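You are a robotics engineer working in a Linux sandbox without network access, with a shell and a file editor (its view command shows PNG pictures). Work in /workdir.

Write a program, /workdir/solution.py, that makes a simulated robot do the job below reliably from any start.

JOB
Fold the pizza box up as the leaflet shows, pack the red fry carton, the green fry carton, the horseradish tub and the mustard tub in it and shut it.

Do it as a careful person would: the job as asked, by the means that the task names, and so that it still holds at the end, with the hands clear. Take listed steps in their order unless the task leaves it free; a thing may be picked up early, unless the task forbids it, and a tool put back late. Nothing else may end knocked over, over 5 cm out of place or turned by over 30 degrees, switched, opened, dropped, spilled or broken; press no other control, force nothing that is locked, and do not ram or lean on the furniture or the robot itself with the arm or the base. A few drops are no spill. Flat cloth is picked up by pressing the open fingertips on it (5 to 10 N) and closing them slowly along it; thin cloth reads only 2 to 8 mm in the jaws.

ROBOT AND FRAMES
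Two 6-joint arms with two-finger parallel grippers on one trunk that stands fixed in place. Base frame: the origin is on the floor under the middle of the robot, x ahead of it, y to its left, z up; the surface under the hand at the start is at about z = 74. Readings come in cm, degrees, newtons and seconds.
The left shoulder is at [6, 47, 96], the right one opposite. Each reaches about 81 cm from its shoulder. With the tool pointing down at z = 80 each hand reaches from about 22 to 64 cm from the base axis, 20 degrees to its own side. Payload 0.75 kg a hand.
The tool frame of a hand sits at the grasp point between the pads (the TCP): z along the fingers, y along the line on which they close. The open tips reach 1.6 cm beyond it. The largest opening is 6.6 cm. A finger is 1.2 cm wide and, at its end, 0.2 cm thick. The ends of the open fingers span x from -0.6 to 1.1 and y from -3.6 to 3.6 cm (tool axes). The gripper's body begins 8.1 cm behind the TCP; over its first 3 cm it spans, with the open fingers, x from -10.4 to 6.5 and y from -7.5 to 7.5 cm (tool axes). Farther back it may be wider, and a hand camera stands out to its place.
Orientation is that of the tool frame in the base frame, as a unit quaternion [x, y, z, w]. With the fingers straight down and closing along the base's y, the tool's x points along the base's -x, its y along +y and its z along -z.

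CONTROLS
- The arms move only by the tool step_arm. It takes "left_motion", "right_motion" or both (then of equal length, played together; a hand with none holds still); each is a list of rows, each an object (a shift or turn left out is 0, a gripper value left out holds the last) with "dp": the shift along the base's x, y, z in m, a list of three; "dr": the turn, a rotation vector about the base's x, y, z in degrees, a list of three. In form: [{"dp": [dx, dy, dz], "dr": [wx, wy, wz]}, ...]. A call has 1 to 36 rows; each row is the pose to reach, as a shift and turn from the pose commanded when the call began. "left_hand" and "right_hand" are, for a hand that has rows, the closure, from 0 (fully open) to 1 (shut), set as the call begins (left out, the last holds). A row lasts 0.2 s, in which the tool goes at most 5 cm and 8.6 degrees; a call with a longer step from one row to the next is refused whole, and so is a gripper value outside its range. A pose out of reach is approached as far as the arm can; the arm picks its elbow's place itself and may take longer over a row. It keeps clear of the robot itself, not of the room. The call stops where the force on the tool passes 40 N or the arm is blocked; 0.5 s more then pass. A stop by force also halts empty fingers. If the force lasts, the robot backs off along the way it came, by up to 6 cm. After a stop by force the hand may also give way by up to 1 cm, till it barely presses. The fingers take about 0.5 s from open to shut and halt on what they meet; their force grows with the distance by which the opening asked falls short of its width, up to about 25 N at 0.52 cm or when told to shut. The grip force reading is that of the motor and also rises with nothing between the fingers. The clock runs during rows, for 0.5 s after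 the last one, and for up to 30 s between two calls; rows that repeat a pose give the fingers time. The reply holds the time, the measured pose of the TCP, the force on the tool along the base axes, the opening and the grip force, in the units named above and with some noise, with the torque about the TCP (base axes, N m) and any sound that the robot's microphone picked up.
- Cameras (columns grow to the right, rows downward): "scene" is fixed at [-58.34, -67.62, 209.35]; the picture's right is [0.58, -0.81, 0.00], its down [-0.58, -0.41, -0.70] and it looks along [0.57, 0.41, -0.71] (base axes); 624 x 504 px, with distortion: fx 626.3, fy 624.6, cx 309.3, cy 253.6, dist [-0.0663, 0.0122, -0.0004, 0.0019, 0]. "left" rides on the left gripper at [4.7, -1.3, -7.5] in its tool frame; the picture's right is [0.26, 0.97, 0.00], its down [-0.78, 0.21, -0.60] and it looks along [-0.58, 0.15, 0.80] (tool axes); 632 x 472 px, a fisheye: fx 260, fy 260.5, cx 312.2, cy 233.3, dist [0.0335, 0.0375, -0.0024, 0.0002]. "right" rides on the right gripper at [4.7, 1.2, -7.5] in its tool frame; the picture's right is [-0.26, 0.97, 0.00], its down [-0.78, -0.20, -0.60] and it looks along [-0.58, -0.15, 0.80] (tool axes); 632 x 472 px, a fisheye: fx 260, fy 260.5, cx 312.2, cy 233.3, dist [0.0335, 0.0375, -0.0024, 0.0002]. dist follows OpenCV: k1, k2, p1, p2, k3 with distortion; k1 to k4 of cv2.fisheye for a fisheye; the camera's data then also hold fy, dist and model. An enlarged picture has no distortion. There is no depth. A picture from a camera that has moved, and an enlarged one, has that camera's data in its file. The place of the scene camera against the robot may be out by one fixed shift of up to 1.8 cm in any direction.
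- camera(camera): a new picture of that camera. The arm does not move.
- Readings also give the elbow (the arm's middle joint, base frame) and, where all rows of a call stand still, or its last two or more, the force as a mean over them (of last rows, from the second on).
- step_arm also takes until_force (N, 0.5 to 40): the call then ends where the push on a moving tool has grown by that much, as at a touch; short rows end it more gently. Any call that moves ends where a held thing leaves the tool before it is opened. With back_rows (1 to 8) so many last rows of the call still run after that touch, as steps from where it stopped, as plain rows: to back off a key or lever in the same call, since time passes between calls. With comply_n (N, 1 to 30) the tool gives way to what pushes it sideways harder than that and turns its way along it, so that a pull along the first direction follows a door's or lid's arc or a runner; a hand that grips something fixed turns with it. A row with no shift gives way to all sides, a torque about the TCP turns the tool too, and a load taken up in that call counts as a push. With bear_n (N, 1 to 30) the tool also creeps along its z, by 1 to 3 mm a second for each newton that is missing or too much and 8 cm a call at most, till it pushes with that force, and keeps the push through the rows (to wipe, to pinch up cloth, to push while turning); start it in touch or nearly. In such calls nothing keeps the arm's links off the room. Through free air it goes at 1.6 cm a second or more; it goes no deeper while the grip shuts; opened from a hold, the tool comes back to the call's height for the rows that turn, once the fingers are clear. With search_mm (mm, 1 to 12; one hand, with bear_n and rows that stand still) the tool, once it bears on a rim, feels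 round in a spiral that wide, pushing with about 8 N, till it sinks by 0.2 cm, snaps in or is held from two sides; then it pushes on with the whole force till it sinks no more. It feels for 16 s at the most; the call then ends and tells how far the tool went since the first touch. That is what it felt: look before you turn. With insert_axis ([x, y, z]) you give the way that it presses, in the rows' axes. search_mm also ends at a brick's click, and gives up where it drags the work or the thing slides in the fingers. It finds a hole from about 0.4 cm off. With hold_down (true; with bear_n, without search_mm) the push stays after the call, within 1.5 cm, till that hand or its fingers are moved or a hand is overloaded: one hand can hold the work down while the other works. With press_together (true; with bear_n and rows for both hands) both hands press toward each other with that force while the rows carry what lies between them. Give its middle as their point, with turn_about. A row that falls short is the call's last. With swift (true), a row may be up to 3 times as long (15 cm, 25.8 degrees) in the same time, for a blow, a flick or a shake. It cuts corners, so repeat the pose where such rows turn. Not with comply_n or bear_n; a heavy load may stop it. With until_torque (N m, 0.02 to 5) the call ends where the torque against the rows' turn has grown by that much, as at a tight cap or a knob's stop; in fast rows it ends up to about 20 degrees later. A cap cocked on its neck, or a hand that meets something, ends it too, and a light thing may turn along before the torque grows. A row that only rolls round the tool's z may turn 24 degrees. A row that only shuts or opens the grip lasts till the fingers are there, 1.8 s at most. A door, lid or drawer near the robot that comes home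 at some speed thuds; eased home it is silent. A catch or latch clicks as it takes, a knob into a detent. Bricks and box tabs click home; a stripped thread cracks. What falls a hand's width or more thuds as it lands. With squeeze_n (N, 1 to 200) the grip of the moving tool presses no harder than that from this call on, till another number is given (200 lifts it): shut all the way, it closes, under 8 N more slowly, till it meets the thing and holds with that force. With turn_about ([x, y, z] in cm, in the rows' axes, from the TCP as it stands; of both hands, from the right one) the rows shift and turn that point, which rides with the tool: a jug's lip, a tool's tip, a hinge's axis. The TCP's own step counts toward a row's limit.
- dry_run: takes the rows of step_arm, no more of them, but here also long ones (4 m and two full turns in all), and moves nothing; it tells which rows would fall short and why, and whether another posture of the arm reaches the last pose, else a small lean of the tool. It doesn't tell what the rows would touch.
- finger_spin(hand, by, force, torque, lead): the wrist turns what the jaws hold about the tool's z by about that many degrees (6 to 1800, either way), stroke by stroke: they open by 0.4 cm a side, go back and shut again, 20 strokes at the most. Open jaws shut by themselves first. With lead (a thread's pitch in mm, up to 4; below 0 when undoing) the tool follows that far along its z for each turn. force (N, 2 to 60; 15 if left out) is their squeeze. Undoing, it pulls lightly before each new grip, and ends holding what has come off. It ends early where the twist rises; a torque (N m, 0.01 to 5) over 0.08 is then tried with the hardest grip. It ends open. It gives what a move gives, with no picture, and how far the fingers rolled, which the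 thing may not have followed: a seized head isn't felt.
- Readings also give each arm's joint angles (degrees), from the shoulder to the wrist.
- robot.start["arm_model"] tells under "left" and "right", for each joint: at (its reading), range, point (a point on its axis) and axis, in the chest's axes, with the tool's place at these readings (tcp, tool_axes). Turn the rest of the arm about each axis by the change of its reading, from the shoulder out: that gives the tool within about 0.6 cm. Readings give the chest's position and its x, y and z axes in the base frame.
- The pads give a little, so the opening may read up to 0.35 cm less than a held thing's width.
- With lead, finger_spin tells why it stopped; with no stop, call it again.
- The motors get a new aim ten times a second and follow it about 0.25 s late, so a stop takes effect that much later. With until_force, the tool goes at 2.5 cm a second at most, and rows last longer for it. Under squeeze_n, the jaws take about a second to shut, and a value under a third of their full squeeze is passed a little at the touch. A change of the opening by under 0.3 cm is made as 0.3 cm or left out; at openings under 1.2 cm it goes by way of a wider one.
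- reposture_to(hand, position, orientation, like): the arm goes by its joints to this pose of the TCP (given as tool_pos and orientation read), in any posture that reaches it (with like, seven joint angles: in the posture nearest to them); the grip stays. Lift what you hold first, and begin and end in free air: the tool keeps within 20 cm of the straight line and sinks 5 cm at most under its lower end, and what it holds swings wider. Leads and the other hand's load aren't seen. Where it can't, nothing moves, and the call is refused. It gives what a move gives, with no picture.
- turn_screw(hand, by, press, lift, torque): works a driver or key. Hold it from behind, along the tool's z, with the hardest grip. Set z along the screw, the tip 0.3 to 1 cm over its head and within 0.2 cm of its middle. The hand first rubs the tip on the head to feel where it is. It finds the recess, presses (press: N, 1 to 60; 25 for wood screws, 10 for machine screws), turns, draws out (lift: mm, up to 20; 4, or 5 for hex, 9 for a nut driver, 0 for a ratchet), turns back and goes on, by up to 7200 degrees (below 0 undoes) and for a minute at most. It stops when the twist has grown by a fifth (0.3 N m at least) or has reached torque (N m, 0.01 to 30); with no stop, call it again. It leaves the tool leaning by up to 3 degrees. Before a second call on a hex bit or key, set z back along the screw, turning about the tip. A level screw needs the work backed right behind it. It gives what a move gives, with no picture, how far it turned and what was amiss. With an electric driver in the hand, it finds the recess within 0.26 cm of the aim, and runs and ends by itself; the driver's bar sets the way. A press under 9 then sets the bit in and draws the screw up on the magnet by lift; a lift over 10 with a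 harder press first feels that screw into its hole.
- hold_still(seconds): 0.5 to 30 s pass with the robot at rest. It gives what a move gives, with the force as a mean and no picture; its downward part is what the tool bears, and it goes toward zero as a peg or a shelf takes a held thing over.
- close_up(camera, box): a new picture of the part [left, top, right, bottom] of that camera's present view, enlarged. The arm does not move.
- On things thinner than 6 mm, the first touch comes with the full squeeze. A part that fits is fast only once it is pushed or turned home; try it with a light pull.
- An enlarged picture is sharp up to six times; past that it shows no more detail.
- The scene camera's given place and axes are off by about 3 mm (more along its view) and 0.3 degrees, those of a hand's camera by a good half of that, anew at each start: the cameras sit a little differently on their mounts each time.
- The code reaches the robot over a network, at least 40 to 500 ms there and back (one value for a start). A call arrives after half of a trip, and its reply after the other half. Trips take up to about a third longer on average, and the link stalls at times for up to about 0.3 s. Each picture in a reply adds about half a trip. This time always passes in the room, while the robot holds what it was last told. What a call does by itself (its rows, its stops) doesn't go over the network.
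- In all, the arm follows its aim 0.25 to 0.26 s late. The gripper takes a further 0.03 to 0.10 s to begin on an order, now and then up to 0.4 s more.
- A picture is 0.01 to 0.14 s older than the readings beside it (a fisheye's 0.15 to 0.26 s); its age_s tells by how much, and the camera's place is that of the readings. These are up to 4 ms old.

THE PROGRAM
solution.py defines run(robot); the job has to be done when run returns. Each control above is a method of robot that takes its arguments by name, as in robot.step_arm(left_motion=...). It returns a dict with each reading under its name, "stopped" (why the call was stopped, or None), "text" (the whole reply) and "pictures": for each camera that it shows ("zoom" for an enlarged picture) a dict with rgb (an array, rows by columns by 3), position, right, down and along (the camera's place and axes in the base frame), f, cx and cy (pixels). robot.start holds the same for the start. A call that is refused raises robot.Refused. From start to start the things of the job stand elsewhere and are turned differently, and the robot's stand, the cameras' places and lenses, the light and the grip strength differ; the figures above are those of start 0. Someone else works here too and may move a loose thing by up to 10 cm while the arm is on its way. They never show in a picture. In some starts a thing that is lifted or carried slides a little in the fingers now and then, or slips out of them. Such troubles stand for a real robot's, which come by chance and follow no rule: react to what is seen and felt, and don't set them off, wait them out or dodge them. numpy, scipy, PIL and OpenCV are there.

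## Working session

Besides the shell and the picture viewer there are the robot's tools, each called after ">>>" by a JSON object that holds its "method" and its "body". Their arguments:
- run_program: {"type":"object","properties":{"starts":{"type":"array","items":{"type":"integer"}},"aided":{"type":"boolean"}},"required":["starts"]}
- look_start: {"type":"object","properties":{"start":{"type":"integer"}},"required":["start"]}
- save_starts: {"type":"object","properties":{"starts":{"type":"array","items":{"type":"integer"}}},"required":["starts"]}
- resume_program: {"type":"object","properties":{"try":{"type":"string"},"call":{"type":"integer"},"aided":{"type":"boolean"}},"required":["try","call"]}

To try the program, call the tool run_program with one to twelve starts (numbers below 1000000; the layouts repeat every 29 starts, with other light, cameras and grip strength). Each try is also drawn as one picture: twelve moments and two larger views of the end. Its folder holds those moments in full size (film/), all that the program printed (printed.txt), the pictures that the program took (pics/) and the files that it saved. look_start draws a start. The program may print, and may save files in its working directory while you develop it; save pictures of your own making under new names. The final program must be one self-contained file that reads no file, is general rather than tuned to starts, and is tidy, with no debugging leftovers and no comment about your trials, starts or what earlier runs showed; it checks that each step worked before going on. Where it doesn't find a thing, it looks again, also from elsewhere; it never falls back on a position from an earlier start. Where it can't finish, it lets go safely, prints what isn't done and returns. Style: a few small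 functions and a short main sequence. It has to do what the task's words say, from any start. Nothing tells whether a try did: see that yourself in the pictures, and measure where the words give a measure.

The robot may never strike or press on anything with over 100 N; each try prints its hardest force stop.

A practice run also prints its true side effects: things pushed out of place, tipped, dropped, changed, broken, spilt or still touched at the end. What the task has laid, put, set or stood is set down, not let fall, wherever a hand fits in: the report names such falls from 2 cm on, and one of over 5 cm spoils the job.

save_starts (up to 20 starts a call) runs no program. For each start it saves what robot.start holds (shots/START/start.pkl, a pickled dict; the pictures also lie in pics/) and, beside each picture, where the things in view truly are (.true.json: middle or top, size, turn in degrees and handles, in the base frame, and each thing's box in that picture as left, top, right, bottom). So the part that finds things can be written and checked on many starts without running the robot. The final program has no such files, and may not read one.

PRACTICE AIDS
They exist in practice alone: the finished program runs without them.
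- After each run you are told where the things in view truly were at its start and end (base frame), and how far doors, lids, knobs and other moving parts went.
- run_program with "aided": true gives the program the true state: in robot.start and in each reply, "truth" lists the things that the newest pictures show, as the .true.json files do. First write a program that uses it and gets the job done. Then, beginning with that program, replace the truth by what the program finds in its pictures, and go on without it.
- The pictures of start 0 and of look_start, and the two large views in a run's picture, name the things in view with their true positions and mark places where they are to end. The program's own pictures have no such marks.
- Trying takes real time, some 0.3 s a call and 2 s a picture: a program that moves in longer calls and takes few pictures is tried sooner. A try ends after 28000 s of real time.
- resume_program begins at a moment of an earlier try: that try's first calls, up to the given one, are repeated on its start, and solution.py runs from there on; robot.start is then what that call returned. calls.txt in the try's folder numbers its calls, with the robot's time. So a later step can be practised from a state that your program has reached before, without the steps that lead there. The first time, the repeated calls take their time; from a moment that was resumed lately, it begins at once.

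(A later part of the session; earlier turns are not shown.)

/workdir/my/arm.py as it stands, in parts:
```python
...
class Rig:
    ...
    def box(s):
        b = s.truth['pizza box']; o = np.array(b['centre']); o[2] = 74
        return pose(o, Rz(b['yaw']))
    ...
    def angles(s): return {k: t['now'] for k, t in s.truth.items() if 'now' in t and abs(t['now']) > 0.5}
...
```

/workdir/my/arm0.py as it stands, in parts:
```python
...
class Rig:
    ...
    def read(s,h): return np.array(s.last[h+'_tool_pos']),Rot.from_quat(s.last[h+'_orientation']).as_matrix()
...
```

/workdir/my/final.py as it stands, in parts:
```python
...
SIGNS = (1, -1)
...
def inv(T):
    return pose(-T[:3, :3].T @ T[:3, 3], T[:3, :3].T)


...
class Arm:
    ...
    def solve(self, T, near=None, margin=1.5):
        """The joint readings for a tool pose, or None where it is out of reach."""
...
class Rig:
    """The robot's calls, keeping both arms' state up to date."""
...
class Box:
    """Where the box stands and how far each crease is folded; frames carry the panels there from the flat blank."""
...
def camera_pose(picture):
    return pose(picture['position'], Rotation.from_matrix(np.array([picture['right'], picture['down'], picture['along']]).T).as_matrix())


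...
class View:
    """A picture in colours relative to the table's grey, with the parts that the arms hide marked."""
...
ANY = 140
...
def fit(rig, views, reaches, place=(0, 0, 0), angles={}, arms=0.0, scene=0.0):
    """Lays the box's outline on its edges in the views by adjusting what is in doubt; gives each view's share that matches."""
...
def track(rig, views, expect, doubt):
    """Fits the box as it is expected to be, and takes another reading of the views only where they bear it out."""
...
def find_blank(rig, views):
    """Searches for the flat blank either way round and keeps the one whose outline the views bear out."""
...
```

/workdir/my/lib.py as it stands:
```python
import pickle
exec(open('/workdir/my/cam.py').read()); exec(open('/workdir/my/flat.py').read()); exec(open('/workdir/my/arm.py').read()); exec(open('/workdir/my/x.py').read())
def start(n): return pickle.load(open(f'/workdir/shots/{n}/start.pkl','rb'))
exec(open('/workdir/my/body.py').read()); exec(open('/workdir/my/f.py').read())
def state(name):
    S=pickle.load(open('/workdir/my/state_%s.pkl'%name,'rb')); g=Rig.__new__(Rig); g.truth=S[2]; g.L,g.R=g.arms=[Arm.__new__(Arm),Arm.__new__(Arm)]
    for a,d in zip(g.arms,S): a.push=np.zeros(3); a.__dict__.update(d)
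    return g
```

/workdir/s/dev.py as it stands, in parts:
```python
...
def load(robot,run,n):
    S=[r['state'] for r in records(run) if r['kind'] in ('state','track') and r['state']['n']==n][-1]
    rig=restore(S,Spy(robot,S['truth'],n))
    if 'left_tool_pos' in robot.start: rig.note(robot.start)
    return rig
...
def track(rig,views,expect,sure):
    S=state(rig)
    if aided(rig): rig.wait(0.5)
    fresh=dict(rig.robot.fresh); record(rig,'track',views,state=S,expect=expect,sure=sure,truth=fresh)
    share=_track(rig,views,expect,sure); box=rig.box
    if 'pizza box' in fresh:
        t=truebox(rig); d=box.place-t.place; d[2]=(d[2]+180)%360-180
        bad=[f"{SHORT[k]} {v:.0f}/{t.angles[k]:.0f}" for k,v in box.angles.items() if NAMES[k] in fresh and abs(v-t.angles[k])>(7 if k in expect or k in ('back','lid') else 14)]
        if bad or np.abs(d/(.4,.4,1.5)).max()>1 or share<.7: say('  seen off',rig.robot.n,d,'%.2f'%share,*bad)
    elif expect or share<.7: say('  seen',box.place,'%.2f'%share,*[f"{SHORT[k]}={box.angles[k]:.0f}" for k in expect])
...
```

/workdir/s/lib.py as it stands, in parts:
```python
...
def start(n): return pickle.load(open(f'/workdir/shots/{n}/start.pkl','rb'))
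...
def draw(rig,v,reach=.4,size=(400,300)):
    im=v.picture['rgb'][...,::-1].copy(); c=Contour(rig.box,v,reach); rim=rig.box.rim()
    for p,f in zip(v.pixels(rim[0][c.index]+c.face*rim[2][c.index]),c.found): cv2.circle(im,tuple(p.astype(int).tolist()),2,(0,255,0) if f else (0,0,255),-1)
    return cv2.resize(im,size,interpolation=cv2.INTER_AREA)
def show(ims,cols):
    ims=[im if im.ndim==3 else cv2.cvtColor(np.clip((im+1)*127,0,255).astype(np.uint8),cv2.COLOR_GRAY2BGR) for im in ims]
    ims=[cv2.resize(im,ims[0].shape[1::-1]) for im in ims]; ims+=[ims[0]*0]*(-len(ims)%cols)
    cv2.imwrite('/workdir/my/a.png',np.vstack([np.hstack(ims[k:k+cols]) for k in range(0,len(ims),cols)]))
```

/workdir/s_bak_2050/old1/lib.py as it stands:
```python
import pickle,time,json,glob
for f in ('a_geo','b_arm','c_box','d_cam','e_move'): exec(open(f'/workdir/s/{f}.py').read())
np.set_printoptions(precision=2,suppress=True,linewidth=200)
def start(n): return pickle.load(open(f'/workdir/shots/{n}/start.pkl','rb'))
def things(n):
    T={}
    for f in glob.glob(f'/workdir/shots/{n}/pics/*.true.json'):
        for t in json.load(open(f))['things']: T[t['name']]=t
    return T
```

```bash
cd /workdir/runs; ls -d 08[4-8]* | tr '\n' ' '; echo; for d in 08[4568]*; do n=${d#*start}; l=$((n%29)); if [ -f $d/res.txt ]; then echo "== $d L$l: $(awk '/^-- .* shut /{f=1} f' $d/res.txt | grep 'seen' | sed 's/  seen off //' | cut -c1-70 | tr '\n' ';')"; fi; done
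```

```text
084_start100 084_start101 084_start106 084_start108 084_start109 084_start113 084_start87 084_start89 084_start90 084_start92 084_start95 084_start99 085_start121 085_start123 085_start128 085_start129 085_start132 085_start134 085_start135 085_start138 085_start140 085_start141 085_start142 085_start144 086_start146 086_start149 086_start151 086_start153 086_start154 086_start155 086_start156 086_start158 086_start160 086_start164 086_start165 086_start172 087_start158 088_start174 088_start176 088_start177 088_start179 088_start181 088_start186 088_start188 088_start190 088_start191 088_start192 088_start195 088_start196 
== 084_start100 L13: 557 [ 0.49  0.32 -0.18] 0.96;565 [ 0.49  0.35 -0.19] 0.95;587 [ 0.44  0.34 -0.16] 0.89;602 [ 0.41  0.27 -0.38] 0.89;635 [0.45 0.33 0.21] 0.89;651 [0.42 0.23 0.18] 0.87;
== 084_start101 L14: 529 [-0.34  0.1  -0.34] 0.65;
== 084_start106 L19: 663 [ 0.12  0.18 -0.17] 0.87 lid 83/53;
== 084_start108 L21: 680 [ 0.14 -0.13 -0.44] 0.54;689 [ 0.1  -0.17 -0.66] 0.48;712 [ 0.09 -0.47  0.62] 0.35;
== 084_start109 L22: 
== 084_start113 L26: 
== 084_start87 L0: 
== 084_start89 L2: 561 [0.96 0.1  0.25] 0.85;570 [0.94 0.04 0.19] 0.17;593 [ 0.93 -0.12  0.48] 0.58;609 [0.88 0.02 0.51] 0.71;
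== 084_start90 L3: 
== 084_start92 L5: 
== 084_start95 L8: 581 [ 0.08 -0.18 -0.02] 0.66;611 [ 0.1  -0.07  0.5 ] 0.70;626 [ 0.12 -0.13 -0.35] 0.78 back 95/88;
== 084_start99 L12: 596 [-0.07  0.19  0.04] 0.74 flap 87/64;603 [-0.08  0.16  0.18] 0.74 flap 83/64;626 [0.38 1.37 0.33] 0.61 back 98/90 flap 83/64;
== 085_start121 L5: 583 [-0.15 -0.04  0.4 ] 0.65;
== 085_start123 L7: 
== 085_start128 L12: 628 [ 0.13 -0.15 -0.53] 0.68;651 [ 0.11 -0.22 -0.16] 0.54;
== 085_start129 L13: 639 [0.2  0.29 0.05] 0.78 BE+ 100/85;647 [ 0.21  0.29 -0.17] 0.69;669 [ 0.36  0.25 -0.02] 0.64;673 [0.38 0.18 0.1 ] 0.65;688 [ 0.23  0.   -0.53] 0.68;
== 085_start132 L16: 
== 085_start134 L18: 
== 085_start135 L19: 
== 085_start138 L22: 
== 085_start140 L24: 
== 085_start141 L25: 545 [-0.78  0.12 -0.26] 0.90;556 [-0.83  0.5   0.39] 0.92;560 [-0.85  0.54  0.39] 0.92;568 [-0.88  0.38  0.34] 0.90;590 [-0.86  0.55 -0.26] 0.87;605 [-0.88  0.46 -0.41] 0.90;
== 085_start142 L26: 553 [ 0.47 -0.02 -0.45] 0.83;561 [ 0.45 -0.04 -0.34] 0.64;584 [0.47 0.15 1.1 ] 0.53;600 [ 0.46 -0.15  0.69] 0.85;
== 085_start144 L28: 587 [-0.01 -0.04  0.72] 0.67;
== 086_start146 L1: 633 [ 0.31 -0.22  0.48] 0.68;
== 086_start149 L4: 556 [0.14 0.04 0.29] 0.93 lid 8/-2;
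== 086_start151 L6: 
== 086_start153 L8: 600 [ 0.12  0.04 -0.4 ] 0.68;623 [ 0.05  0.03 -0.1 ] 0.62;
== 086_start154 L9: 
== 086_start155 L10: 522 [ 0.02  0.03 -0.52] 0.70;551 [ 0.06 -0.15 -0.01] 0.68;568 [ 0.05 -0.4   0.29] 0.72;
== 086_start156 L11: 504 [-0.61  0.05  0.35] 0.94;512 [-0.61  0.07  0.3 ] 0.95;534 [-0.64  0.11  0.31] 0.89;551 [-0.6   0.06  0.34] 0.78;
== 086_start158 L13: 
== 086_start160 L15: 544 [-0.68  0.   -0.08] 0.88;552 [-0.68  0.04 -0.2 ] 0.84;574 [-0.64  0.17 -0.39] 0.73;578 [-0.65  0.02 -0.4 ] 0.84;594 [-0.67 -0.06 -0.29] 0.81;
== 086_start164 L19: 621 [0.   0.41 0.21] 0.79;656 [0.05 0.32 0.1 ] 0.60;
== 086_start165 L20: 603 [ 0.43  0.33 -0.42] 0.90;610 [ 0.42  0.37 -0.49] 0.92;632 [ 0.37  0.4  -0.2 ] 0.85;
== 086_start172 L27: 530 [-0.35  0.45  0.03] 0.77;537 [-0.33  0.46 -0.09] 0.80;559 [-0.32  0.47 -0.23] 0.79;575 [-0.39  0.48 -0.15] 0.81 back 96/88;
== 088_start174 L0: 561 [ 0.22 -0.27 -0.68] 0.68;
== 088_start176 L2: 634 [ 0.78 -0.24 -0.41] 0.92;642 [ 0.76 -0.26 -0.42] 0.92;664 [ 0.74 -0.32 -0.03] 0.81;680 [ 0.75 -0.39 -0.03] 0.90;
== 088_start177 L3: 688 [-0.05 -0.11 -0.26] 0.68;692 [-0.04 -0.13 -0.28] 0.67;
== 088_start179 L5: 667 [ 0.14 -0.27 -0.09] 0.68;706 [ 0.15  0.09 -0.  ] 0.63;
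== 088_start181 L7: 534 [-0.33  0.05 -0.11] 0.77 BE+ 104/89;563 [-0.4   0.07  0.03] 0.76 BE+ 104/90;579 [-0.47  0.05 -0.04] 0.80;
== 088_start186 L12: 594 [-0.14 -0.07  0.31] 0.74 BE+ 104/90;
== 088_start188 L14: 561 [-0.34 -0.16  0.28] 0.48;577 [-0.34 -0.22  0.22] 0.65;
== 088_start190 L16: 
== 088_start191 L17: 
== 088_start192 L18: 588 [-0.02  0.46 -0.13] 0.79;605 [-0.07 -0.49 -0.5 ] 0.82;
== 088_start195 L21: 582 [ 0.14 -0.24 -0.71] 0.62;591 [ 0.03 -0.42 -0.6 ] 0.48;614 [ 0.05 -0.04 -0.31] 0.40;631 [ 0.22 -0.47  0.5 ] 0.60;
== 088_start196 L22: 589 [-0.2  -0.08 -0.84] 0.56;612 [-0.33 -0.08  0.21] 0.56;630 [ 0.01 -0.18 -1.14] 0.57;
```

```bash
cd /workdir/s; cat d_cam.py; cat c_box.py
```

```text
# ---------------------------------------------------------------- pictures

def camera_pose(picture):
    return pose(picture['position'], Rotation.from_matrix(np.array([picture['right'], picture['down'], picture['along']]).T).as_matrix())


def project(picture, eye, points):
    """The pixels of points, seen from the camera pose eye."""
    x, y, z = np.moveaxis(carry(inv(eye), points), -1, 0)
    k = picture.get('dist')
    if picture.get('model') == 'fisheye':
        r = np.hypot(x, y) + 1e-9
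        angle = np.arctan2(r, z)
        scale = angle * np.polyval([*k[::-1], 1], angle ** 2) / r
        u, v = x * scale, y * scale
    else:
        u, v = x / np.maximum(z, 1e-3), y / np.maximum(z, 1e-3)
        if k is not None:
            r2 = u * u + v * v
            scale = np.polyval([k[4], k[1], k[0], 1], r2)
            u, v = u * scale + 2 * k[2] * u * v + k[3] * (r2 + 2 * u * u), v * scale + k[2] * (r2 + 2 * v * v) + 2 * k[3] * u * v
    return np.stack([picture['cx'] + picture['f'] * u, picture['cy'] + picture.get('fy', picture['f']) * v], -1)


def ramp(values, low, high):
    return np.clip((values - low) / (high - low), 0, 1)


def grid(middle=(52, 3), half=(40, 69), step=0.5, height=0.0):
    """Points over the table, x along the rows and y along the columns."""
    x, y = np.meshgrid(*[np.arange(m - h, m + h, step) for m, h in zip(middle, half)], indexing='ij')
    return np.dstack([x, y, np.full_like(x, TABLE + height)])


def sampled(image, pixels):
    pixels = np.asarray(pixels, np.float32)
    return cv2.remap(image, pixels[..., 0], pixels[..., 1], cv2.INTER_LINEAR) if pixels.size else pixels[..., 0]


class View:
    """A picture in colours relative to the table's grey, with the parts that the arms hide marked."""

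    def __init__(self, rig, picture, arm=None):
        self.picture, self.arm, self.q = picture, arm, arm and arm.q.copy()
        self.aim(rig)
        logs = np.log(cv2.GaussianBlur(picture['rgb'].astype(np.float32), (0, 0), 0.7) + 3)
        self.seen = self.unhidden(rig)
        if arm not in rig.greys:
            rig.greys[arm] = self.grey(logs)
        red, green, blue = np.moveaxis(logs - rig.greys[arm], -1, 0)
        self.warmth, self.redness, self.light, self.known = red - blue, red - green, green, {}

    def aim(self, rig):
        self.eye = self.arm.eye(self.q) if self.arm else nudge(camera_pose(self.picture), rig.scene_error)

    def pixels(self, points):
        return project(self.picture, self.eye, points)

    def unhidden(self, rig):
        seen = np.ones(self.picture['rgb'].shape[:2], np.float32)
        if self.arm:
            cv2.circle(seen, (int(self.picture['cx']), int(self.picture['cy'])), 500, 0, 2 * int(500 - 1.2 * self.picture['f']))
        for arm in rig.arms:
            spheres = arm.spheres(arm.q)[:FINGERS] if arm is self.arm else arm.body()
            local = carry(inv(self.eye), spheres[:, :3])
            for pixel, radius, point in zip(self.pixels(spheres[:, :3]), spheres[:, 3], local):
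                distance = np.linalg.norm(point)
                if point[2] > 0.2 * distance:
                    size = int(self.picture['f'] * (radius + 0.1 + distance / 150) / distance)
                    cv2.circle(seen, tuple(pixel.astype(int).tolist()), size, 0, -1)
        return seen

    def grey(self, logs):
        """The table's colour: that of the coolest of the well lit parts before the robot."""
        pixels = self.pixels(grid((47, 9), (20, 45), 1))
        colours = sampled(logs, pixels)[sampled(self.seen, pixels) > 0.9]
        colours = colours[colours[:, 1] > np.percentile(colours[:, 1], 60) - 0.45]
        warmth = colours[:, 0] - colours[:, 2]
        return np.median(colours[np.abs(warmth - np.percentile(warmth, 20)) < 0.07], 0).astype(np.float32)

    def evidence(self, name):
        """From -1 (something else) over 0 (not known) to 1 (the named thing)."""
        if name in self.known:
            return self.known[name]
        warmth, redness, light = self.warmth, self.redness, self.light
        value = {'box': lambda: (2 * ramp(warmth, 0.1, 0.36) - 0.7) * ramp(light, -1.3, -0.9) - 0.3,
                 'table': lambda: 2 * ramp(np.abs(warmth), 0.22, 0.14) * ramp(np.abs(redness - warmth / 2), 0.08, 0.05)
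                 * ramp(light, -0.75, -0.55) * ramp(light, 0.5, 0.35) - 1,
                 'pale': lambda: ramp(light, 0.05, 0.3) * ramp(np.abs(warmth), 0.4, 0.25),
                 'fries': lambda: 2 * ramp(warmth + light / 2, 0.55, 0.72) * ramp(redness, 0.8, 0.6) - 1,
                 'rim': lambda: ramp(redness, 0.55, 0.85) - ramp(redness, -0.15, -0.4),
                 'horseradish tub': lambda: 2.5 * np.clip(light - warmth / 2, -1, 1),
                 'mustard tub': lambda: 2 * ramp(warmth - 2 * redness, 0.2, 0.45) * ramp(warmth, 0.2, 0.4) - 1}[name]()
        return self.known.setdefault(name, value * self.seen)

    def covered(self, outlines):
        """The pixels within any of the outlines, at half size."""
        mask = np.zeros(self.seen[::2, ::2].shape, np.uint8)
        for outline in outlines:
            cv2.fillPoly(mask, [np.clip(outline * 4, -1e5, 1e5).astype(np.int32)], 1, shift=3)
        return mask


def plan_view(views, name, points):
    """The evidence for a thing at a grid of points, as a mean over the views in which steep ones count most."""
    total, weight = 0, 1e-3
    for view in views:
        pixels, rays = view.pixels(points), view.eye[:3, 3] - points
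        steep = (rays[..., 2] / np.linalg.norm(rays, axis=2)) ** 3
        total, weight = total + steep * sampled(view.evidence(name), pixels), weight + steep * sampled(view.seen, pixels)
    return total / weight


def search(image, points, outlines, yaws, gate=1):
    """The score and the place at which flat outlines best stand out from their surroundings in a plan view."""
    step = points[1, 0, 0] - points[0, 0, 0]
    half = int((max(np.linalg.norm(outline, axis=1).max() for outline in outlines) + 2) / step)
    found = []
    for yaw in yaws:
        inside = np.zeros((8 * half + 4, 8 * half + 4), np.float32)
        for outline in outlines:
            cv2.fillPoly(inside, [np.round(4 * (outline @ turn(Z * yaw)[1::-1, :2].T / step + half) + 1.5).astype(np.int32)], 1)
        inside = cv2.resize(inside, None, fx=0.25, fy=0.25, interpolation=cv2.INTER_AREA)
        ring = cv2.dilate(inside, cv2.getStructuringElement(cv2.MORPH_ELLIPSE, (2 * int(1.5 / step) + 1,) * 2)) - inside
        scores = cv2.filter2D(image, -1, (inside / inside.sum() - ring / ring.sum()) / 2) * gate
        best = np.unravel_index(scores.argmax(), scores.shape)
        found.append((scores[best], (*points[best][:2], yaw)))
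    return max(found)


def discs(image, step):
    """How well a disc of a tub's size stands out at each point of a plan view, by its face and by its rim."""
    half = int(4.55 / step)
    offsets = np.mgrid[-half:half + 1, -half:half + 1] * step
    radius = np.hypot(*offsets) + 1e-6
    face, beyond = (ramp(edge - radius, -step / 2, step / 2) for edge in (2.55, 4.05))
    ring, rim = beyond - face, np.exp(-((radius - 2.55) / 0.3) ** 2)
    slopes = np.array(np.gradient(cv2.GaussianBlur(image, (0, 0), 0.2 / step), step))
    slopes /= np.maximum(np.hypot(*slopes), 0.5)
    rimmed = -sum(cv2.filter2D(slope, -1, rim * offset / radius) for slope, offset in zip(slopes, offsets)) / rim.sum()
    return rimmed / 2 + cv2.filter2D(image, -1, face / face.sum() - ring / ring.sum()) / 4


def spot(views, name, points):
    """The score and the place of a thing to pack whose top is in the plane of the points."""
    step = points[1, 0, 0] - points[0, 0, 0]
    if KINDS[name] is TUB:
        scores = discs(plan_view(views, name, points), step)
        return scores.max(), (*points.reshape(-1, 3)[scores.argmax(), :2], 0)
    rim = cv2.blur(plan_view(views, 'rim', points), (int(8 / step),) * 2)
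    fries, gate = plan_view(views, 'fries', points), ramp(rim if 'red' in name else -rim, 0, 0.02)
    yaw = search(fries, points, [FRIES], range(0, 180, 10), gate)[1][2]
    return search(fries, points, [FRIES], range(yaw - 6, yaw + 7, 2), gate)


# ---------------------------------------------------------------- the box
# Its frame: the middle of the floor, y towards the lid, the front at -y; a side s is +1 or -1 along x.

def both(half):
    return half + [(-x, y) for x, y in half[::-1]]


CARD, WALL = 0.28, 5.32
PANELS = {  # name: (parent, a point of the crease, the way from the crease into the panel, outline lying flat)
    'floor': (None, None, None, both([(9.15, -9.65), (9.15, 9.65)])),
    'front': ('floor', (0, -9.65), -Y, both([(9.25, -9.65), (9.25, -14.96)])),
    'top': ('front', (0, -14.96), -Y, both([(9.1, -14.96), (8.92, -15.64)])),
    'inner': ('top', (0, -15.64), -Y, both([(8.9, -15.64), (8.6, -20.85)])),
    'back': ('floor', (0, 9.65), Y, both([(9.15, 9.65), (9.15, 14.96)])),
    'lid': ('back', (0, 14.96), Y, both([(8.8, 14.96), (8.8, 33.26)])),
    'flap': ('lid', (0, 33.26), Y, both([(8.24, 33.26), (7.06, 37.77)]))}
for _s in (1, -1):
    PANELS['side', _s] = ('floor', (9.15 * _s, 0), X * _s, [(x * _s, y) for x, y in [
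        (9.15, -9.4), (14.47, -9.4), (14.47, 9.4), (9.15, 9.4)]])
    PANELS['wing', _s] = ('lid', (8.7 * _s, 24), X * _s, [(x * _s, y) for x, y in [
        (8.7, 15.35), (10.05, 16.1), (11.25, 17.15), (12.27, 18.65), (13.22, 20.55), (13.22, 30.88), (8.7, 32.66)]])
    for _name, _e in (('front ear', -1), ('back ear', 1)):
        PANELS[_name, _s] = (('side', _s), (9.15 * _s, 9.32 * _e), Y * _e, [(x * _s, y * _e) for x, y in [
            (9.5, 9.32), (14.28, 9.32), (14.28, 13.3), (13.3, 15.35), (9.5, 15.35)]])


def filled(outline, height=0.0, step=1.0):
    """Points that cover a flat outline."""
    outline = np.array(outline, np.float32)
    grid = product(*[np.linspace(lo, hi, int((hi - lo) / step) + 2) for lo, hi in zip(outline.min(0), outline.max(0))])
    return np.array([(x, y, height) for x, y in grid if cv2.pointPolygonTest(outline, (float(x), float(y)), True) > -0.3])


def sides(outline):
    """The corners of a convex outline, the way to the next corner and the outward direction between them."""
    corners = np.c_[outline, [CARD / 2] * len(outline)]
    ways = np.roll(corners, -1, 0) - corners
    outward = np.cross(ways, Z) / np.linalg.norm(ways, axis=1)[:, None]
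    return corners, ways, outward * np.sign(outward[0] @ (corners[0] - corners.mean(0)))


def flat_crease(name):
    _, point, out, _ = PANELS[name]
    return pose((*point, CARD / 2), np.array([out, np.cross(Z, out), Z]).T)


def standing(x, y, yaw, height=0.0):
    return pose((x, y, TABLE + height), turn(Z * yaw))


SHEETS = {name: filled(panel[3], CARD / 2) for name, panel in PANELS.items()}
SIDES = [sides(panel[3]) for panel in PANELS.values()]
RIM_PANEL, RIM_POINT, RIM_OUT = map(np.array, zip(*[
    (k, corner + share * way, out) for k, panel in enumerate(SIDES) for corner, way, out in zip(*panel)
    for share in np.linspace(0, 1, int(np.linalg.norm(way) / 0.7) + 1, endpoint=False)[1:]]))
CREASES = {name: flat_crease(name) for name in PANELS if name != 'floor'}


class Box:
    """Where the box stands and how far each crease is folded; frames carry the panels there from the flat blank."""

    def __init__(self, place, angles=()):
        self.place = np.array(place, float)
        self.angles = {**dict.fromkeys(CREASES, 0.0), **dict(angles)}
        self.floor = standing(*self.place)
        self.frames = {'floor': self.floor}
        for name, C in CREASES.items():
            parent, angle = self.frames[PANELS[name][0]], self.angles[name]
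            self.frames[name] = parent @ C @ pose(axes=turn(-Y * angle)) @ inv(C) if angle else parent

    def bent(self, angles):
        return Box(self.place, {**self.angles, **angles})

    def crease(self, name, along=0.0):
        return self.frames[PANELS[name][0]] @ CREASES[name] @ pose(Y * along)

    def points(self):
        return np.concatenate([carry(self.frames[name], sheet) for name, sheet in SHEETS.items()])

    def rim(self):
        """Points along the edges of all panels, with the outward direction and the panel's normal at each."""
        frames = np.array(list(self.frames.values()))[RIM_PANEL, :3]
        turned = [np.einsum('nij,nj->ni', frames[..., :3], vectors) for vectors in (RIM_POINT, RIM_OUT)]
        return turned[0] + frames[..., 3], turned[1], frames[..., 2]

    def depth(self, origin, points):
        """Where the rays from origin through the points first meet the card, as shares of the way to them."""
        nearest = np.full(len(points), np.inf)
        for T, (corners, _, outward) in zip(self.frames.values(), SIDES):
            start, ways = carry(inv(T), origin), (points - origin) @ T[:3, :3]
            share = (CARD / 2 - start[2]) / (ways[:, 2] + 1e-12)
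            inside = ((start + share[:, None] * ways) @ outward.T < (corners * outward).sum(1) + 0.12).all(1) & (share > 0)
            nearest[inside] = np.minimum(nearest, share)[inside]
        return nearest


# ---------------------------------------------------------------- the things to pack
# Their frame: the middle of the underside, x along the length.

Kind = namedtuple('Kind', 'outline width height turns score nearest')
CARTON = Kind(both([(5.9, -2.7), (5.9, 2.7)]), 5.4, 2.4, (0, 180), 0.48, 25.5)
FRIES = np.array(both([(5.3, -2.35), (5.3, 2.35)]))
TUB = Kind([tuple(arc(2.55, angle)[::2]) for angle in range(0, 360, 20)], 5.1, 2.7, range(0, 360, 30), 0.55, 22.5)
KINDS = {'red fry carton': CARTON, 'green fry carton': CARTON, 'horseradish tub': TUB, 'mustard tub': TUB}
TOPS = {name: filled(kind.outline, kind.height) for name, kind in KINDS.items()}
```

```bash
cd /workdir/s; cat b_arm.py; cat /workdir/runs/089_start211/pics/560_right.json; cat /workdir/runs/089_start211/pics/559_zoom.json
```

```text
# ---------------------------------------------------------------- arms

JOINTS = [0, 1, 3, 4, 5, 6]
UPPER, FORE, TOOL = np.array([5.95, 0, 30]), 30.0, 20.0
FRICTION = np.array([0.3, 0.5, 0.45, 0.17, 0.18, 0.33])
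STIFFNESS = np.array([100.0, 400, 400, 30, 65, 18])
SAG = np.array([0, 0.9, 0.45, 0, 0, 0])
OPEN = 6.6
FINGER = np.array([(.3, .3, 1, .6), (.3, .55, -.1, .8), (-.2, .85, -1.4, .9), (.9, .85, -1.4, .9), (-.7, 1.3, -3.2, 1.1),
                   (1.3, 1.3, -3.2, 1.1), (-1.2, 1.7, -5.5, 1.4), (1.6, 1.7, -5.5, 1.4)])
PALM = np.array([(x, y, -9, 1.9) for x in (-2.2, 1.4) for y in (-6, -3, 0, 3, 6)] + [
    (5, 0, -7.6, 1.7), (-5.5, 0, -11.5, 1.8), (-9, 0, -11.8, 3), (0, 0, -12, 3), (0, 0, -16, 3.5), (0, 0, -20, 3.6)])
FINGERS = 2 * len(FINGER)


class Arm:
    """Kinematics of one arm, with what has been learnt of its reading errors and its sag."""

    def __init__(self, name, start):
        model, camera = start['arm_model'][name], start['pictures'][name]
        self.name, self.sign = name, (-1 if name == 'left' else 1)
        self.shoulder = np.add(model['point'][1], start['chest position'])
        self.limits = np.array(model['range'])[JOINTS]
        self.limits[2, 1] = 157
        self.q = np.array(model['at'])[JOINTS]
        self.goal = self.q.copy()
        self.error = self.learnt = np.zeros(15)
        self.bias, self.slack, self.push = -SAG, np.zeros(6), np.zeros(3)
        self.width, self.force, self.adrift = OPEN, np.zeros(3), False
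        self.sent = pose(self.chain(self.q + self.bias)[0][:3, 3], np.diag([-1.0, 1, -1]))
        self.mount = inv(self.chain(self.q)[0]) @ camera_pose(camera)

    def chain(self, q):
        """The tool's pose, the joints' axes and a point on each."""
        upper = turn(Z * self.sign * q[0]) @ turn(Y * q[1])
        fore = upper @ turn(Y * q[2]) @ turn(Z * self.sign * q[3])
        tool = fore @ turn(Y * q[4]) @ turn(Z * self.sign * q[5])
        elbow = self.shoulder + upper @ UPPER
        wrist = elbow + FORE * fore[:, 2]
        axes = [Z * self.sign, upper[:, 1], upper[:, 1], fore[:, 2] * self.sign, fore[:, 1], tool[:, 2] * self.sign]
        return pose(wrist + TOOL * tool[:, 2], tool), np.array(axes), np.array([self.shoulder] * 2 + [elbow] + [wrist] * 3)

    def tool(self, q=None, error=None):
        error = self.error if error is None else error
        return shifted(self.chain((self.q if q is None else q) + error[:6])[0], error[6:9])

    def eye(self, q=None, error=None):
        error = self.error if error is None else error
        return self.tool(q, error) @ self.mount @ pose(error[9:12], turn(error[12:]))

    def solve(self, T, near=None, margin=1.5):
        """The joint readings for a tool pose, or None where it is out of reach."""
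        wrist = T[:3, 3] - TOOL * T[:3, 2] - self.error[6:9] - self.shoulder
        upper, crook = np.linalg.norm(UPPER), np.arctan2(UPPER[0], UPPER[2])
        cosine = (wrist @ wrist - upper ** 2 - FORE ** 2) / (2 * upper * FORE)
        if abs(cosine) > np.cos(np.radians(3.5 * margin)):
            return None
        bend, swing = np.arccos(cosine), np.arctan2(wrist[1], wrist[0])
        rise = np.arctan2(np.hypot(*wrist[:2]), wrist[2]) - np.arctan2(FORE * np.sin(bend), upper + FORE * cosine) - crook
        M = (turn(Z * np.degrees(swing)) @ turn(Y * np.degrees(rise + bend + crook))).T @ T[:3, :3]
        found = [np.degrees([self.sign * swing, rise, bend + crook, self.sign * np.arctan2(s * M[1, 2], s * M[0, 2]),
                             s * np.arccos(np.clip(M[2, 2], -1, 1)), self.sign * np.arctan2(s * M[2, 1], -s * M[2, 0])])
                 - self.error[:6] for s in (1, -1)]
        q = found[0] if near is None else min(found, key=lambda q: abs(q[3] - near[3]))
        return q if np.all((q > self.limits[:, 0] + margin) & (q < self.limits[:, 1] - margin)) else None

    def spheres(self, q=None, width=None):
        """Fingers, hand and forearm as spheres (x, y, z, radius), the fingers first."""
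        T, _, points = self.chain((self.goal if q is None else q) + self.error[:6])
        finger = FINGER + [0, (self.width if width is None else width) / 2, 0, 0]
        parts = np.r_[finger, finger * [1, -1, 1, 1], PALM]
        fore = points[3] + np.linspace(0.15, 1, 7)[:, None] * (points[2] - points[3])
        return np.c_[np.r_[carry(T, parts[:, :3]), fore] + self.error[6:9], np.r_[parts[:, 3], [3.6] * 7]]

    def body(self):
        """The whole arm as spheres, where it is now."""
        elbow = self.chain(self.q)[2][2]
        base, upper = np.linspace(self.shoulder - 15 * Z, self.shoulder, 4), np.linspace(self.shoulder, elbow, 9)
        return np.r_[self.spheres(self.q), np.c_[base, [6] * 4], np.c_[upper, [4.5] * 9]]

    def plan(self, way, speed=3.0, spin=6.0):
        """Steps (joint readings, push) through tool poses, each of which may come paired with a push."""
        T0, push0, q, steps = self.tool(self.goal), self.push, self.goal, []
        for stop in way:
            T, push = stop if isinstance(stop, tuple) else (stop, np.zeros(3))
            d = gap(T0, T)
            n = int(np.ceil(max(np.linalg.norm(d[:3]) / speed, np.linalg.norm(d[3:]) / spin, np.linalg.norm(push - push0) / 3, 0.1)))
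            for share in np.arange(1, n + 1) / n:
                last, q = q, self.solve(nudge(T0, d * share), q)
                if q is None or np.abs(q - last).max() > 60:
                    raise Failed(f'the {self.name} arm cannot reach {T[:3, 3].round()}')
                steps.append((q, push0 + (push - push0) * share))
            T0, push0 = T, push
        return steps

    def command(self, q, push):
        """The pose to send for a step: it leads the joints by their sag, their friction and the strain of the push."""
        self.slack = np.clip(self.slack + (q - self.goal) / 0.1, -1, 1)
        self.goal, self.push = q, push
        T, axes, points = self.chain(q)
        strain = np.cross(axes, carry(T, 1.6 * Z) - points) @ push / STIFFNESS
        return self.chain(q + self.bias + FRICTION * self.slack + strain)[0]

    def learn(self):
        self.bias = np.clip(self.bias + np.clip(self.goal - self.q, -1, 1), -SAG - 1.5, 1.5 - SAG)
        self.goal = self.q.copy()


class Rig:
    """The robot's calls, keeping both arms' state up to date."""

    def __init__(self, robot):
        self.robot = robot
        self.arms = [Arm(name, robot.start) for name in ('left', 'right')]
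        self.clicks, self.held, self.front, self.station = 0, None, None, None
        self.greys, self.scene, self.scene_error = {}, robot.start['pictures']['scene'], np.zeros(6)
        self.box, self.items, self.tried = None, {}, []
        self.edge, self.fixed, self.barred = None, np.zeros((0, 3)), np.zeros((0, 2))
        self.note(robot.start)

    def other(self, arm):
        return self.arms[arm is self.arms[0]]

    def note(self, reply):
        for arm in self.arms:
            arm.q = np.array(reply[arm.name + '_joint angles'])[JOINTS]
            arm.force = np.array(reply[arm.name + '_wrist_force'])
            arm.width = reply[arm.name + '_finger_gap']
        self.clicks += reply['text'].count('click')
        return reply

    def look(self, camera):
        return self.robot.camera(camera=camera)['pictures'][camera]

    def wait(self, seconds):
        self.note(self.robot.hold_still(seconds=seconds))

    def play(self, paths, grips={}, rest=0, **options):
        """Runs planned steps of one or both arms; tells whether they ran to their end."""
        count = max(map(len, paths.values())) + rest
        marks = [[arm.sent for arm in paths]]
        for k in range(count):
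            steps = [(A, gap(A, arm.command(*path[min(k, len(path) - 1)]))) for A, (arm, path) in zip(marks[-1], paths.items())]
            n = 1 + int(max(max(np.linalg.norm(d[:3]) / 4.8, np.linalg.norm(d[3:]) / 8.4) for _, d in steps))
            marks += [[nudge(A, d * share) for A, d in steps] for share in np.arange(1, n + 1) / n]
        for first in range(1, len(marks), 36):
            for arm, poses in zip(paths, zip(*marks[first:first + 36])):
                rows = (gap(arm.sent, T) for T in poses)
                options[arm.name + '_motion'] = [{'dp': (d[:3] / 100).tolist(), 'dr': d[3:].tolist()} for d in rows]
                arm.sent = poses[-1]
                if arm in grips:
                    options[arm.name + '_hand'] = float(np.clip(1 - grips[arm] / OPEN, 0, 1))
            reply = self.note(self.robot.step_arm(**options))
            if reply['stopped']:
                for arm in self.arms:
                    arm.goal, arm.sent, arm.push, arm.adrift = arm.q.copy(), arm.chain(arm.q)[0], np.zeros(3), True
                return False
            for arm in paths:
                if f'{arm.name} hand out of reach' in reply['text']:
                    self.resume(arm)
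                    return False
        return True

    def move(self, arm, way, speed=3.0, spin=6.0, grip=None, **options):
        return self.play({arm: arm.plan(way, speed, spin)}, {} if grip is None else {arm: grip}, **options)

    def resume(self, arm):
        """A stop leaves the commanded pose unknown; this sets it anew, in free air."""
        for lift in (0, 2, 5):
            q = arm.solve(shifted(arm.tool(), lift * Z), arm.q, 0)
            T = arm.command(arm.q if q is None else q, np.zeros(3))
            orientation = Rotation.from_matrix(T[:3, :3]).as_quat()
            try:
                self.note(self.robot.reposture_to(hand=arm.name, position=T[:3, 3].tolist(), orientation=orientation.tolist()))
            except self.robot.Refused:
                continue
            arm.sent, arm.adrift = T, False
            return
        arm.goal, arm.sent, arm.adrift = arm.q.copy(), arm.chain(arm.q)[0], True

    def insist(self, arm, way, within=0.12, most=22):
        """Pushes harder along the given way till the tool has got as far as it was sent."""
        for _ in range(4):
            T = arm.tool(arm.goal)
            short = (T[:3, 3] - arm.tool()[:3, 3]) @ way
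            if short < within or arm.push @ way > most or not self.move(arm, [(T, arm.push + way * min(4, 5 * short + 0.5))], rest=1):
                return

    def settle(self, arm, T, within=0.12):
        """Brings the tool onto T in free air by its readings."""
        for _ in range(2):
            arm.learn()
            if np.linalg.norm(arm.tool()[:3, 3] - T[:3, 3]) < within:
                return
            self.move(arm, [T], 1.5, 3, rest=1)
        arm.learn()


{"position": [34.89, -14.43, 91.85], "right": [0.9296, -0.3194, -0.1837], "down": [-0.3425, -0.933, -0.111], "along": [-0.1358, 0.1661, -0.9767], "f": 260.0, "cx": 312.2, "cy": 233.3, "fy": 260.5, "dist": [0.0335, 0.0375, -0.0024, 0.0002], "model": "fisheye", "age_s": 0.211}{"position": [23.28, -68.32, 137.63], "right": [0.9426, -0.334, 0.0], "down": [-0.2022, -0.5706, -0.7959], "along": [0.2659, 0.7502, -0.6054], "f": 977.6, "cx": 429.5, "cy": 247.0, "age_s": 0.096}
```

>>> {"method": "save_starts", "body": {"starts": [211]}}

```text
shots/211: start.pkl, pics/000_scene.true.json, pics/000_right.true.json, pics/000_left.true.json
```

```bash
cd /workdir/s; cat > t20.py <<'E'
exec(open('lib.py').read())
run='089_start211'
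class R: pass
robot=R(); robot.start=start(211)
rig=Rig(robot); L,Rr=rig.arms
def pic(n):
    f=glob.glob(f'/workdir/runs/{run}/pics/{n:03d}_*.json')[0]
    return {**json.load(open(f)),'rgb':cv2.imread(f[:-4]+'png')[...,::-1]}, f.split('_')[-1][:-5]
def setarm(n,width=None):
    p,cam=pic(n); arm=rig.arms[cam=='right']; e=arm.error; arm.error=np.zeros(15)
    arm.q=arm.solve(camera_pose(p)@inv(arm.mount),margin=0); arm.goal=arm.q.copy(); arm.error=e
    if width is not None: arm.width=width
    return arm
def view(n):
    p,cam=pic(n)
    return View(rig,p,None if cam=='zoom' else setarm(n))
views=[View(rig, rig.scene)] + [View(rig, robot.start['pictures'][arm.name], arm) for arm in rig.arms]
print(find_blank(rig,views),rig.box.place)
views+=[view(n) for n in (4,8,11,15,19,23)]
setarm(29);setarm(30)
views+=[view(n) for n in (27,28,29,30,31)]
print(fit(rig, views, (2, 1.2, 0.7, 0.4, 0.3), (1, 1, 2), arms=1, scene=1), rig.box.place, rig.scene_error)
for arm in rig.arms: arm.learnt=arm.error
ang={'front':89.5,'top':81.5,'inner':98,'back':24,'lid':-3,'flap':62}
for s in SIGNS: ang.update({('side',s):90,('front ear',s):90,('back ear',s):92,('wing',s):95})
if __name__=='__main__':
    rig.box=Box((35.8,-1.9,-5),ang)
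    ims=[]
    def obs(z,h,z2=None,expect={},doubt=ANY):
        global close_view
        for k in h: setarm(k)
        V=[view(z)]+[view(k) for k in h]
        close_view=lambda *a: view(z2 or z)
        s=track(rig,V,expect,doubt)
        print(z,'%.2f'%s,rig.box.place,*[f'{k} {rig.box.angles[k]:.0f}' for k in ('back','lid','flap')])
        ims.extend(draw(rig,v) for v in V[:2])
    setarm(505); 
    obs(550,[551]); setarm(557,5.9)
    for z in (559,563,568,572,576): obs(z,[z+1],z+2)
    L.width=0
    for z in (584,588): obs(z,[z+1],z+2)
    show(ims,4)
E
time python3 t20.py
```

```text
True [ 46.44   9.01 -13.2 ]
[0.94 0.92 0.88 0.9  0.88 0.9  0.91 0.92 0.88 0.92 0.92 0.85 0.73 0.93] [ 46.54   8.88 -13.29] [-0.17 -0.37  0.67  0.15 -0.05 -0.12]Traceback (most recent call last):
  File "/workdir/s/t20.py", line 38, in <module>
    obs(550,[551]); setarm(557,5.9)
    ~~~^^^^^^^^^^^
  File "/workdir/s/t20.py", line 34, in obs
    s=track(rig,V,expect,doubt)
  File "dev", line 73, in track
  File "dev", line 41, in state
    for z in (584,588): obs(z,[z+1],z+2)
    
AttributeError: 'R' object has no attribute 'truth'

real	0m28.451s
user	0m35.897s
sys	0m0.452s
```

View /workdir/my/a.png

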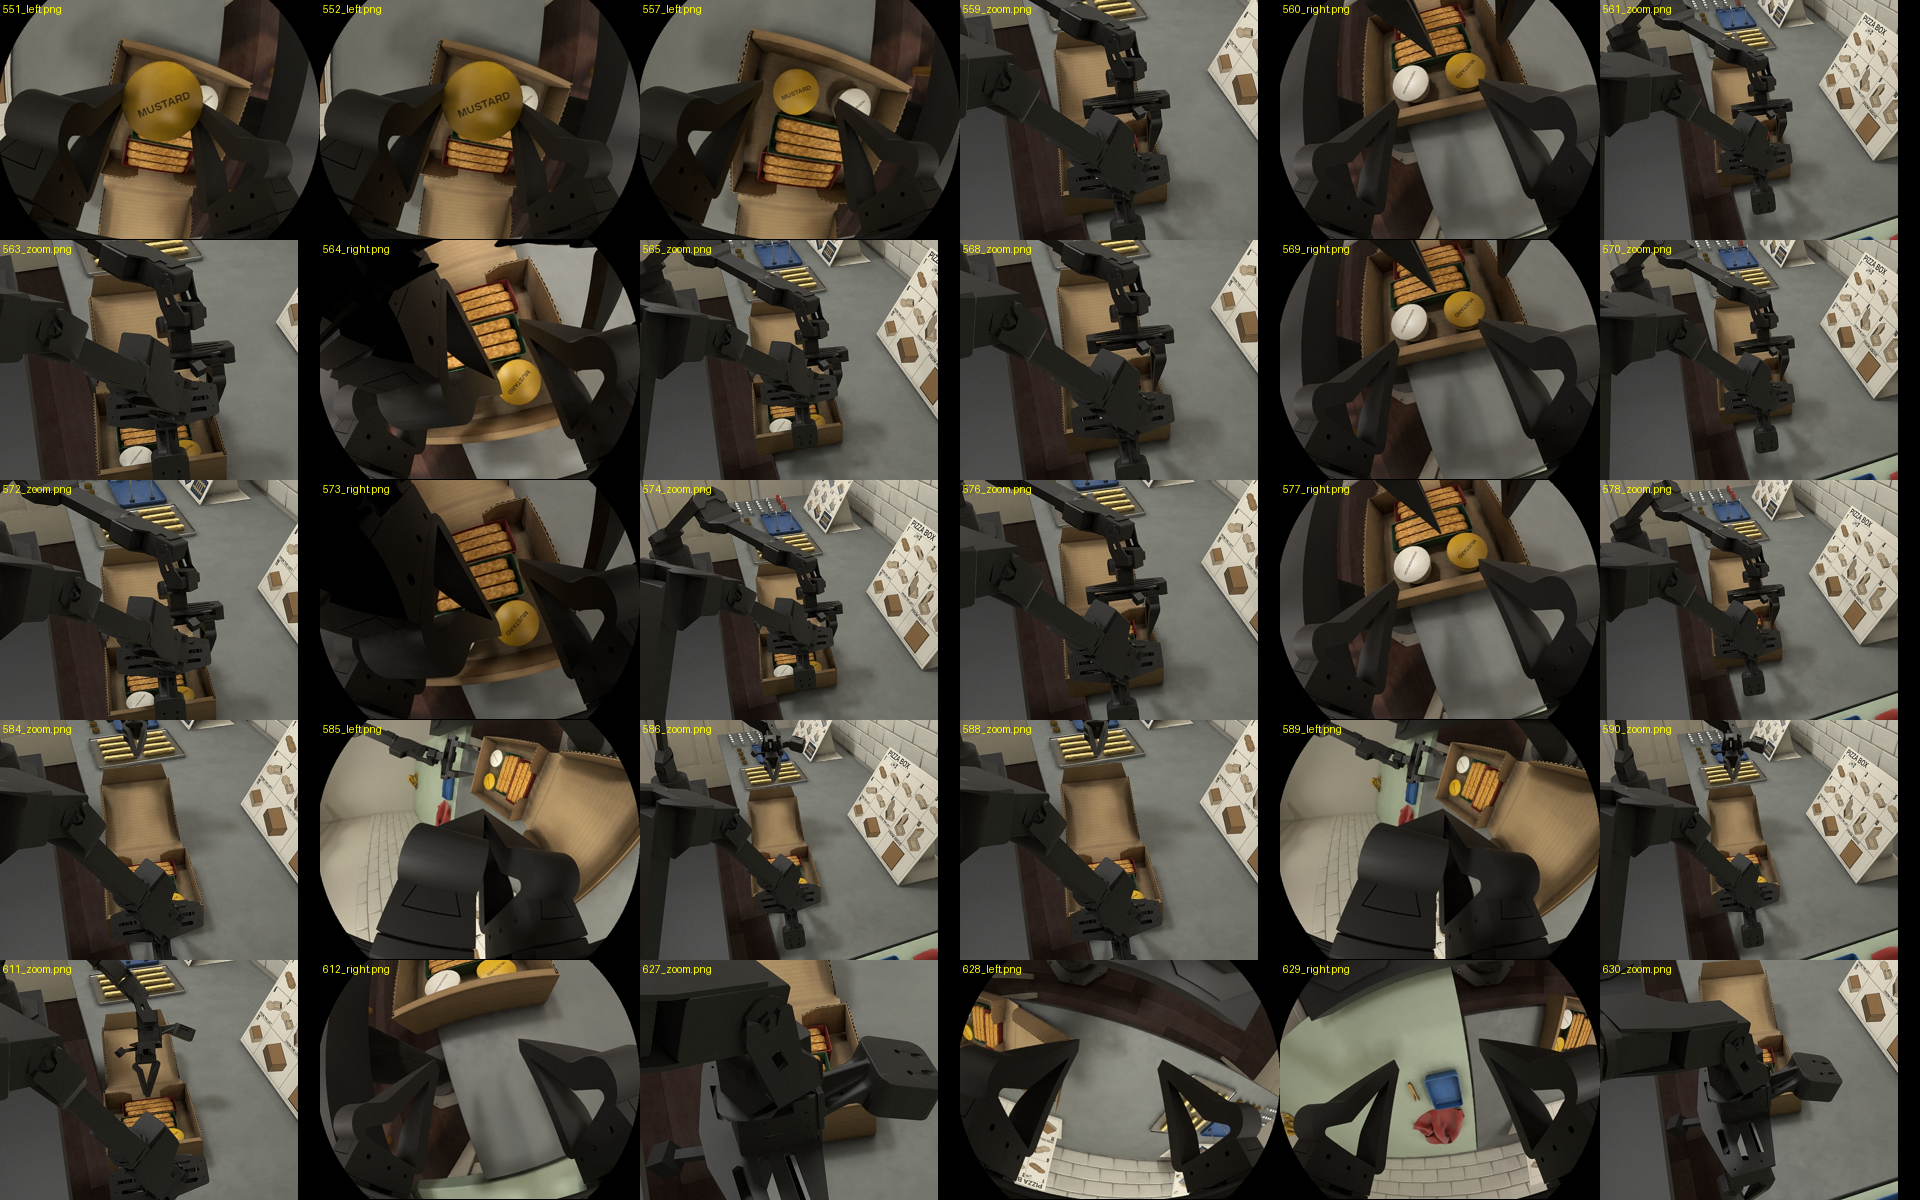

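```bash
cd /workdir/s; sed -i 's/s=track(/s=_track(/; s/    setarm(505); /    setarm(30)/' t20.py; time python3 t20.py
```

```text
True [ 46.44   9.01 -13.2 ]
[0.94 0.92 0.88 0.9  0.88 0.9  0.91 0.92 0.88 0.92 0.92 0.85 0.73 0.93] [ 46.54   8.88 -13.29] [-0.17 -0.37  0.67  0.15 -0.05 -0.12]
550 0.65 [35.65 -1.42 -7.26] back 29 lid 1 flap 61
559 0.43 [35.55 -1.8  -7.48] back 30 lid 2 flap 61
563 0.63 [35.58 -1.79 -7.36] back 30 lid 1 flap 61
568 0.67 [36.01  9.74 -8.24] back 10 lid 1 flap 61
572 0.45 [35.51 -1.7  -6.76] back 84 lid 1 flap 61
576 0.44 [35.87 -1.75 -9.23] back 81 lid -1 flap 62
584 0.34 [37.23 10.29 -7.54] back 76 lid -4 flap 56
588 0.35 [37.2  10.08 -7.61] back 77 lid -3 flap 54
real	1m23.531s
user	1m31.339s
sys	0m0.389s
```

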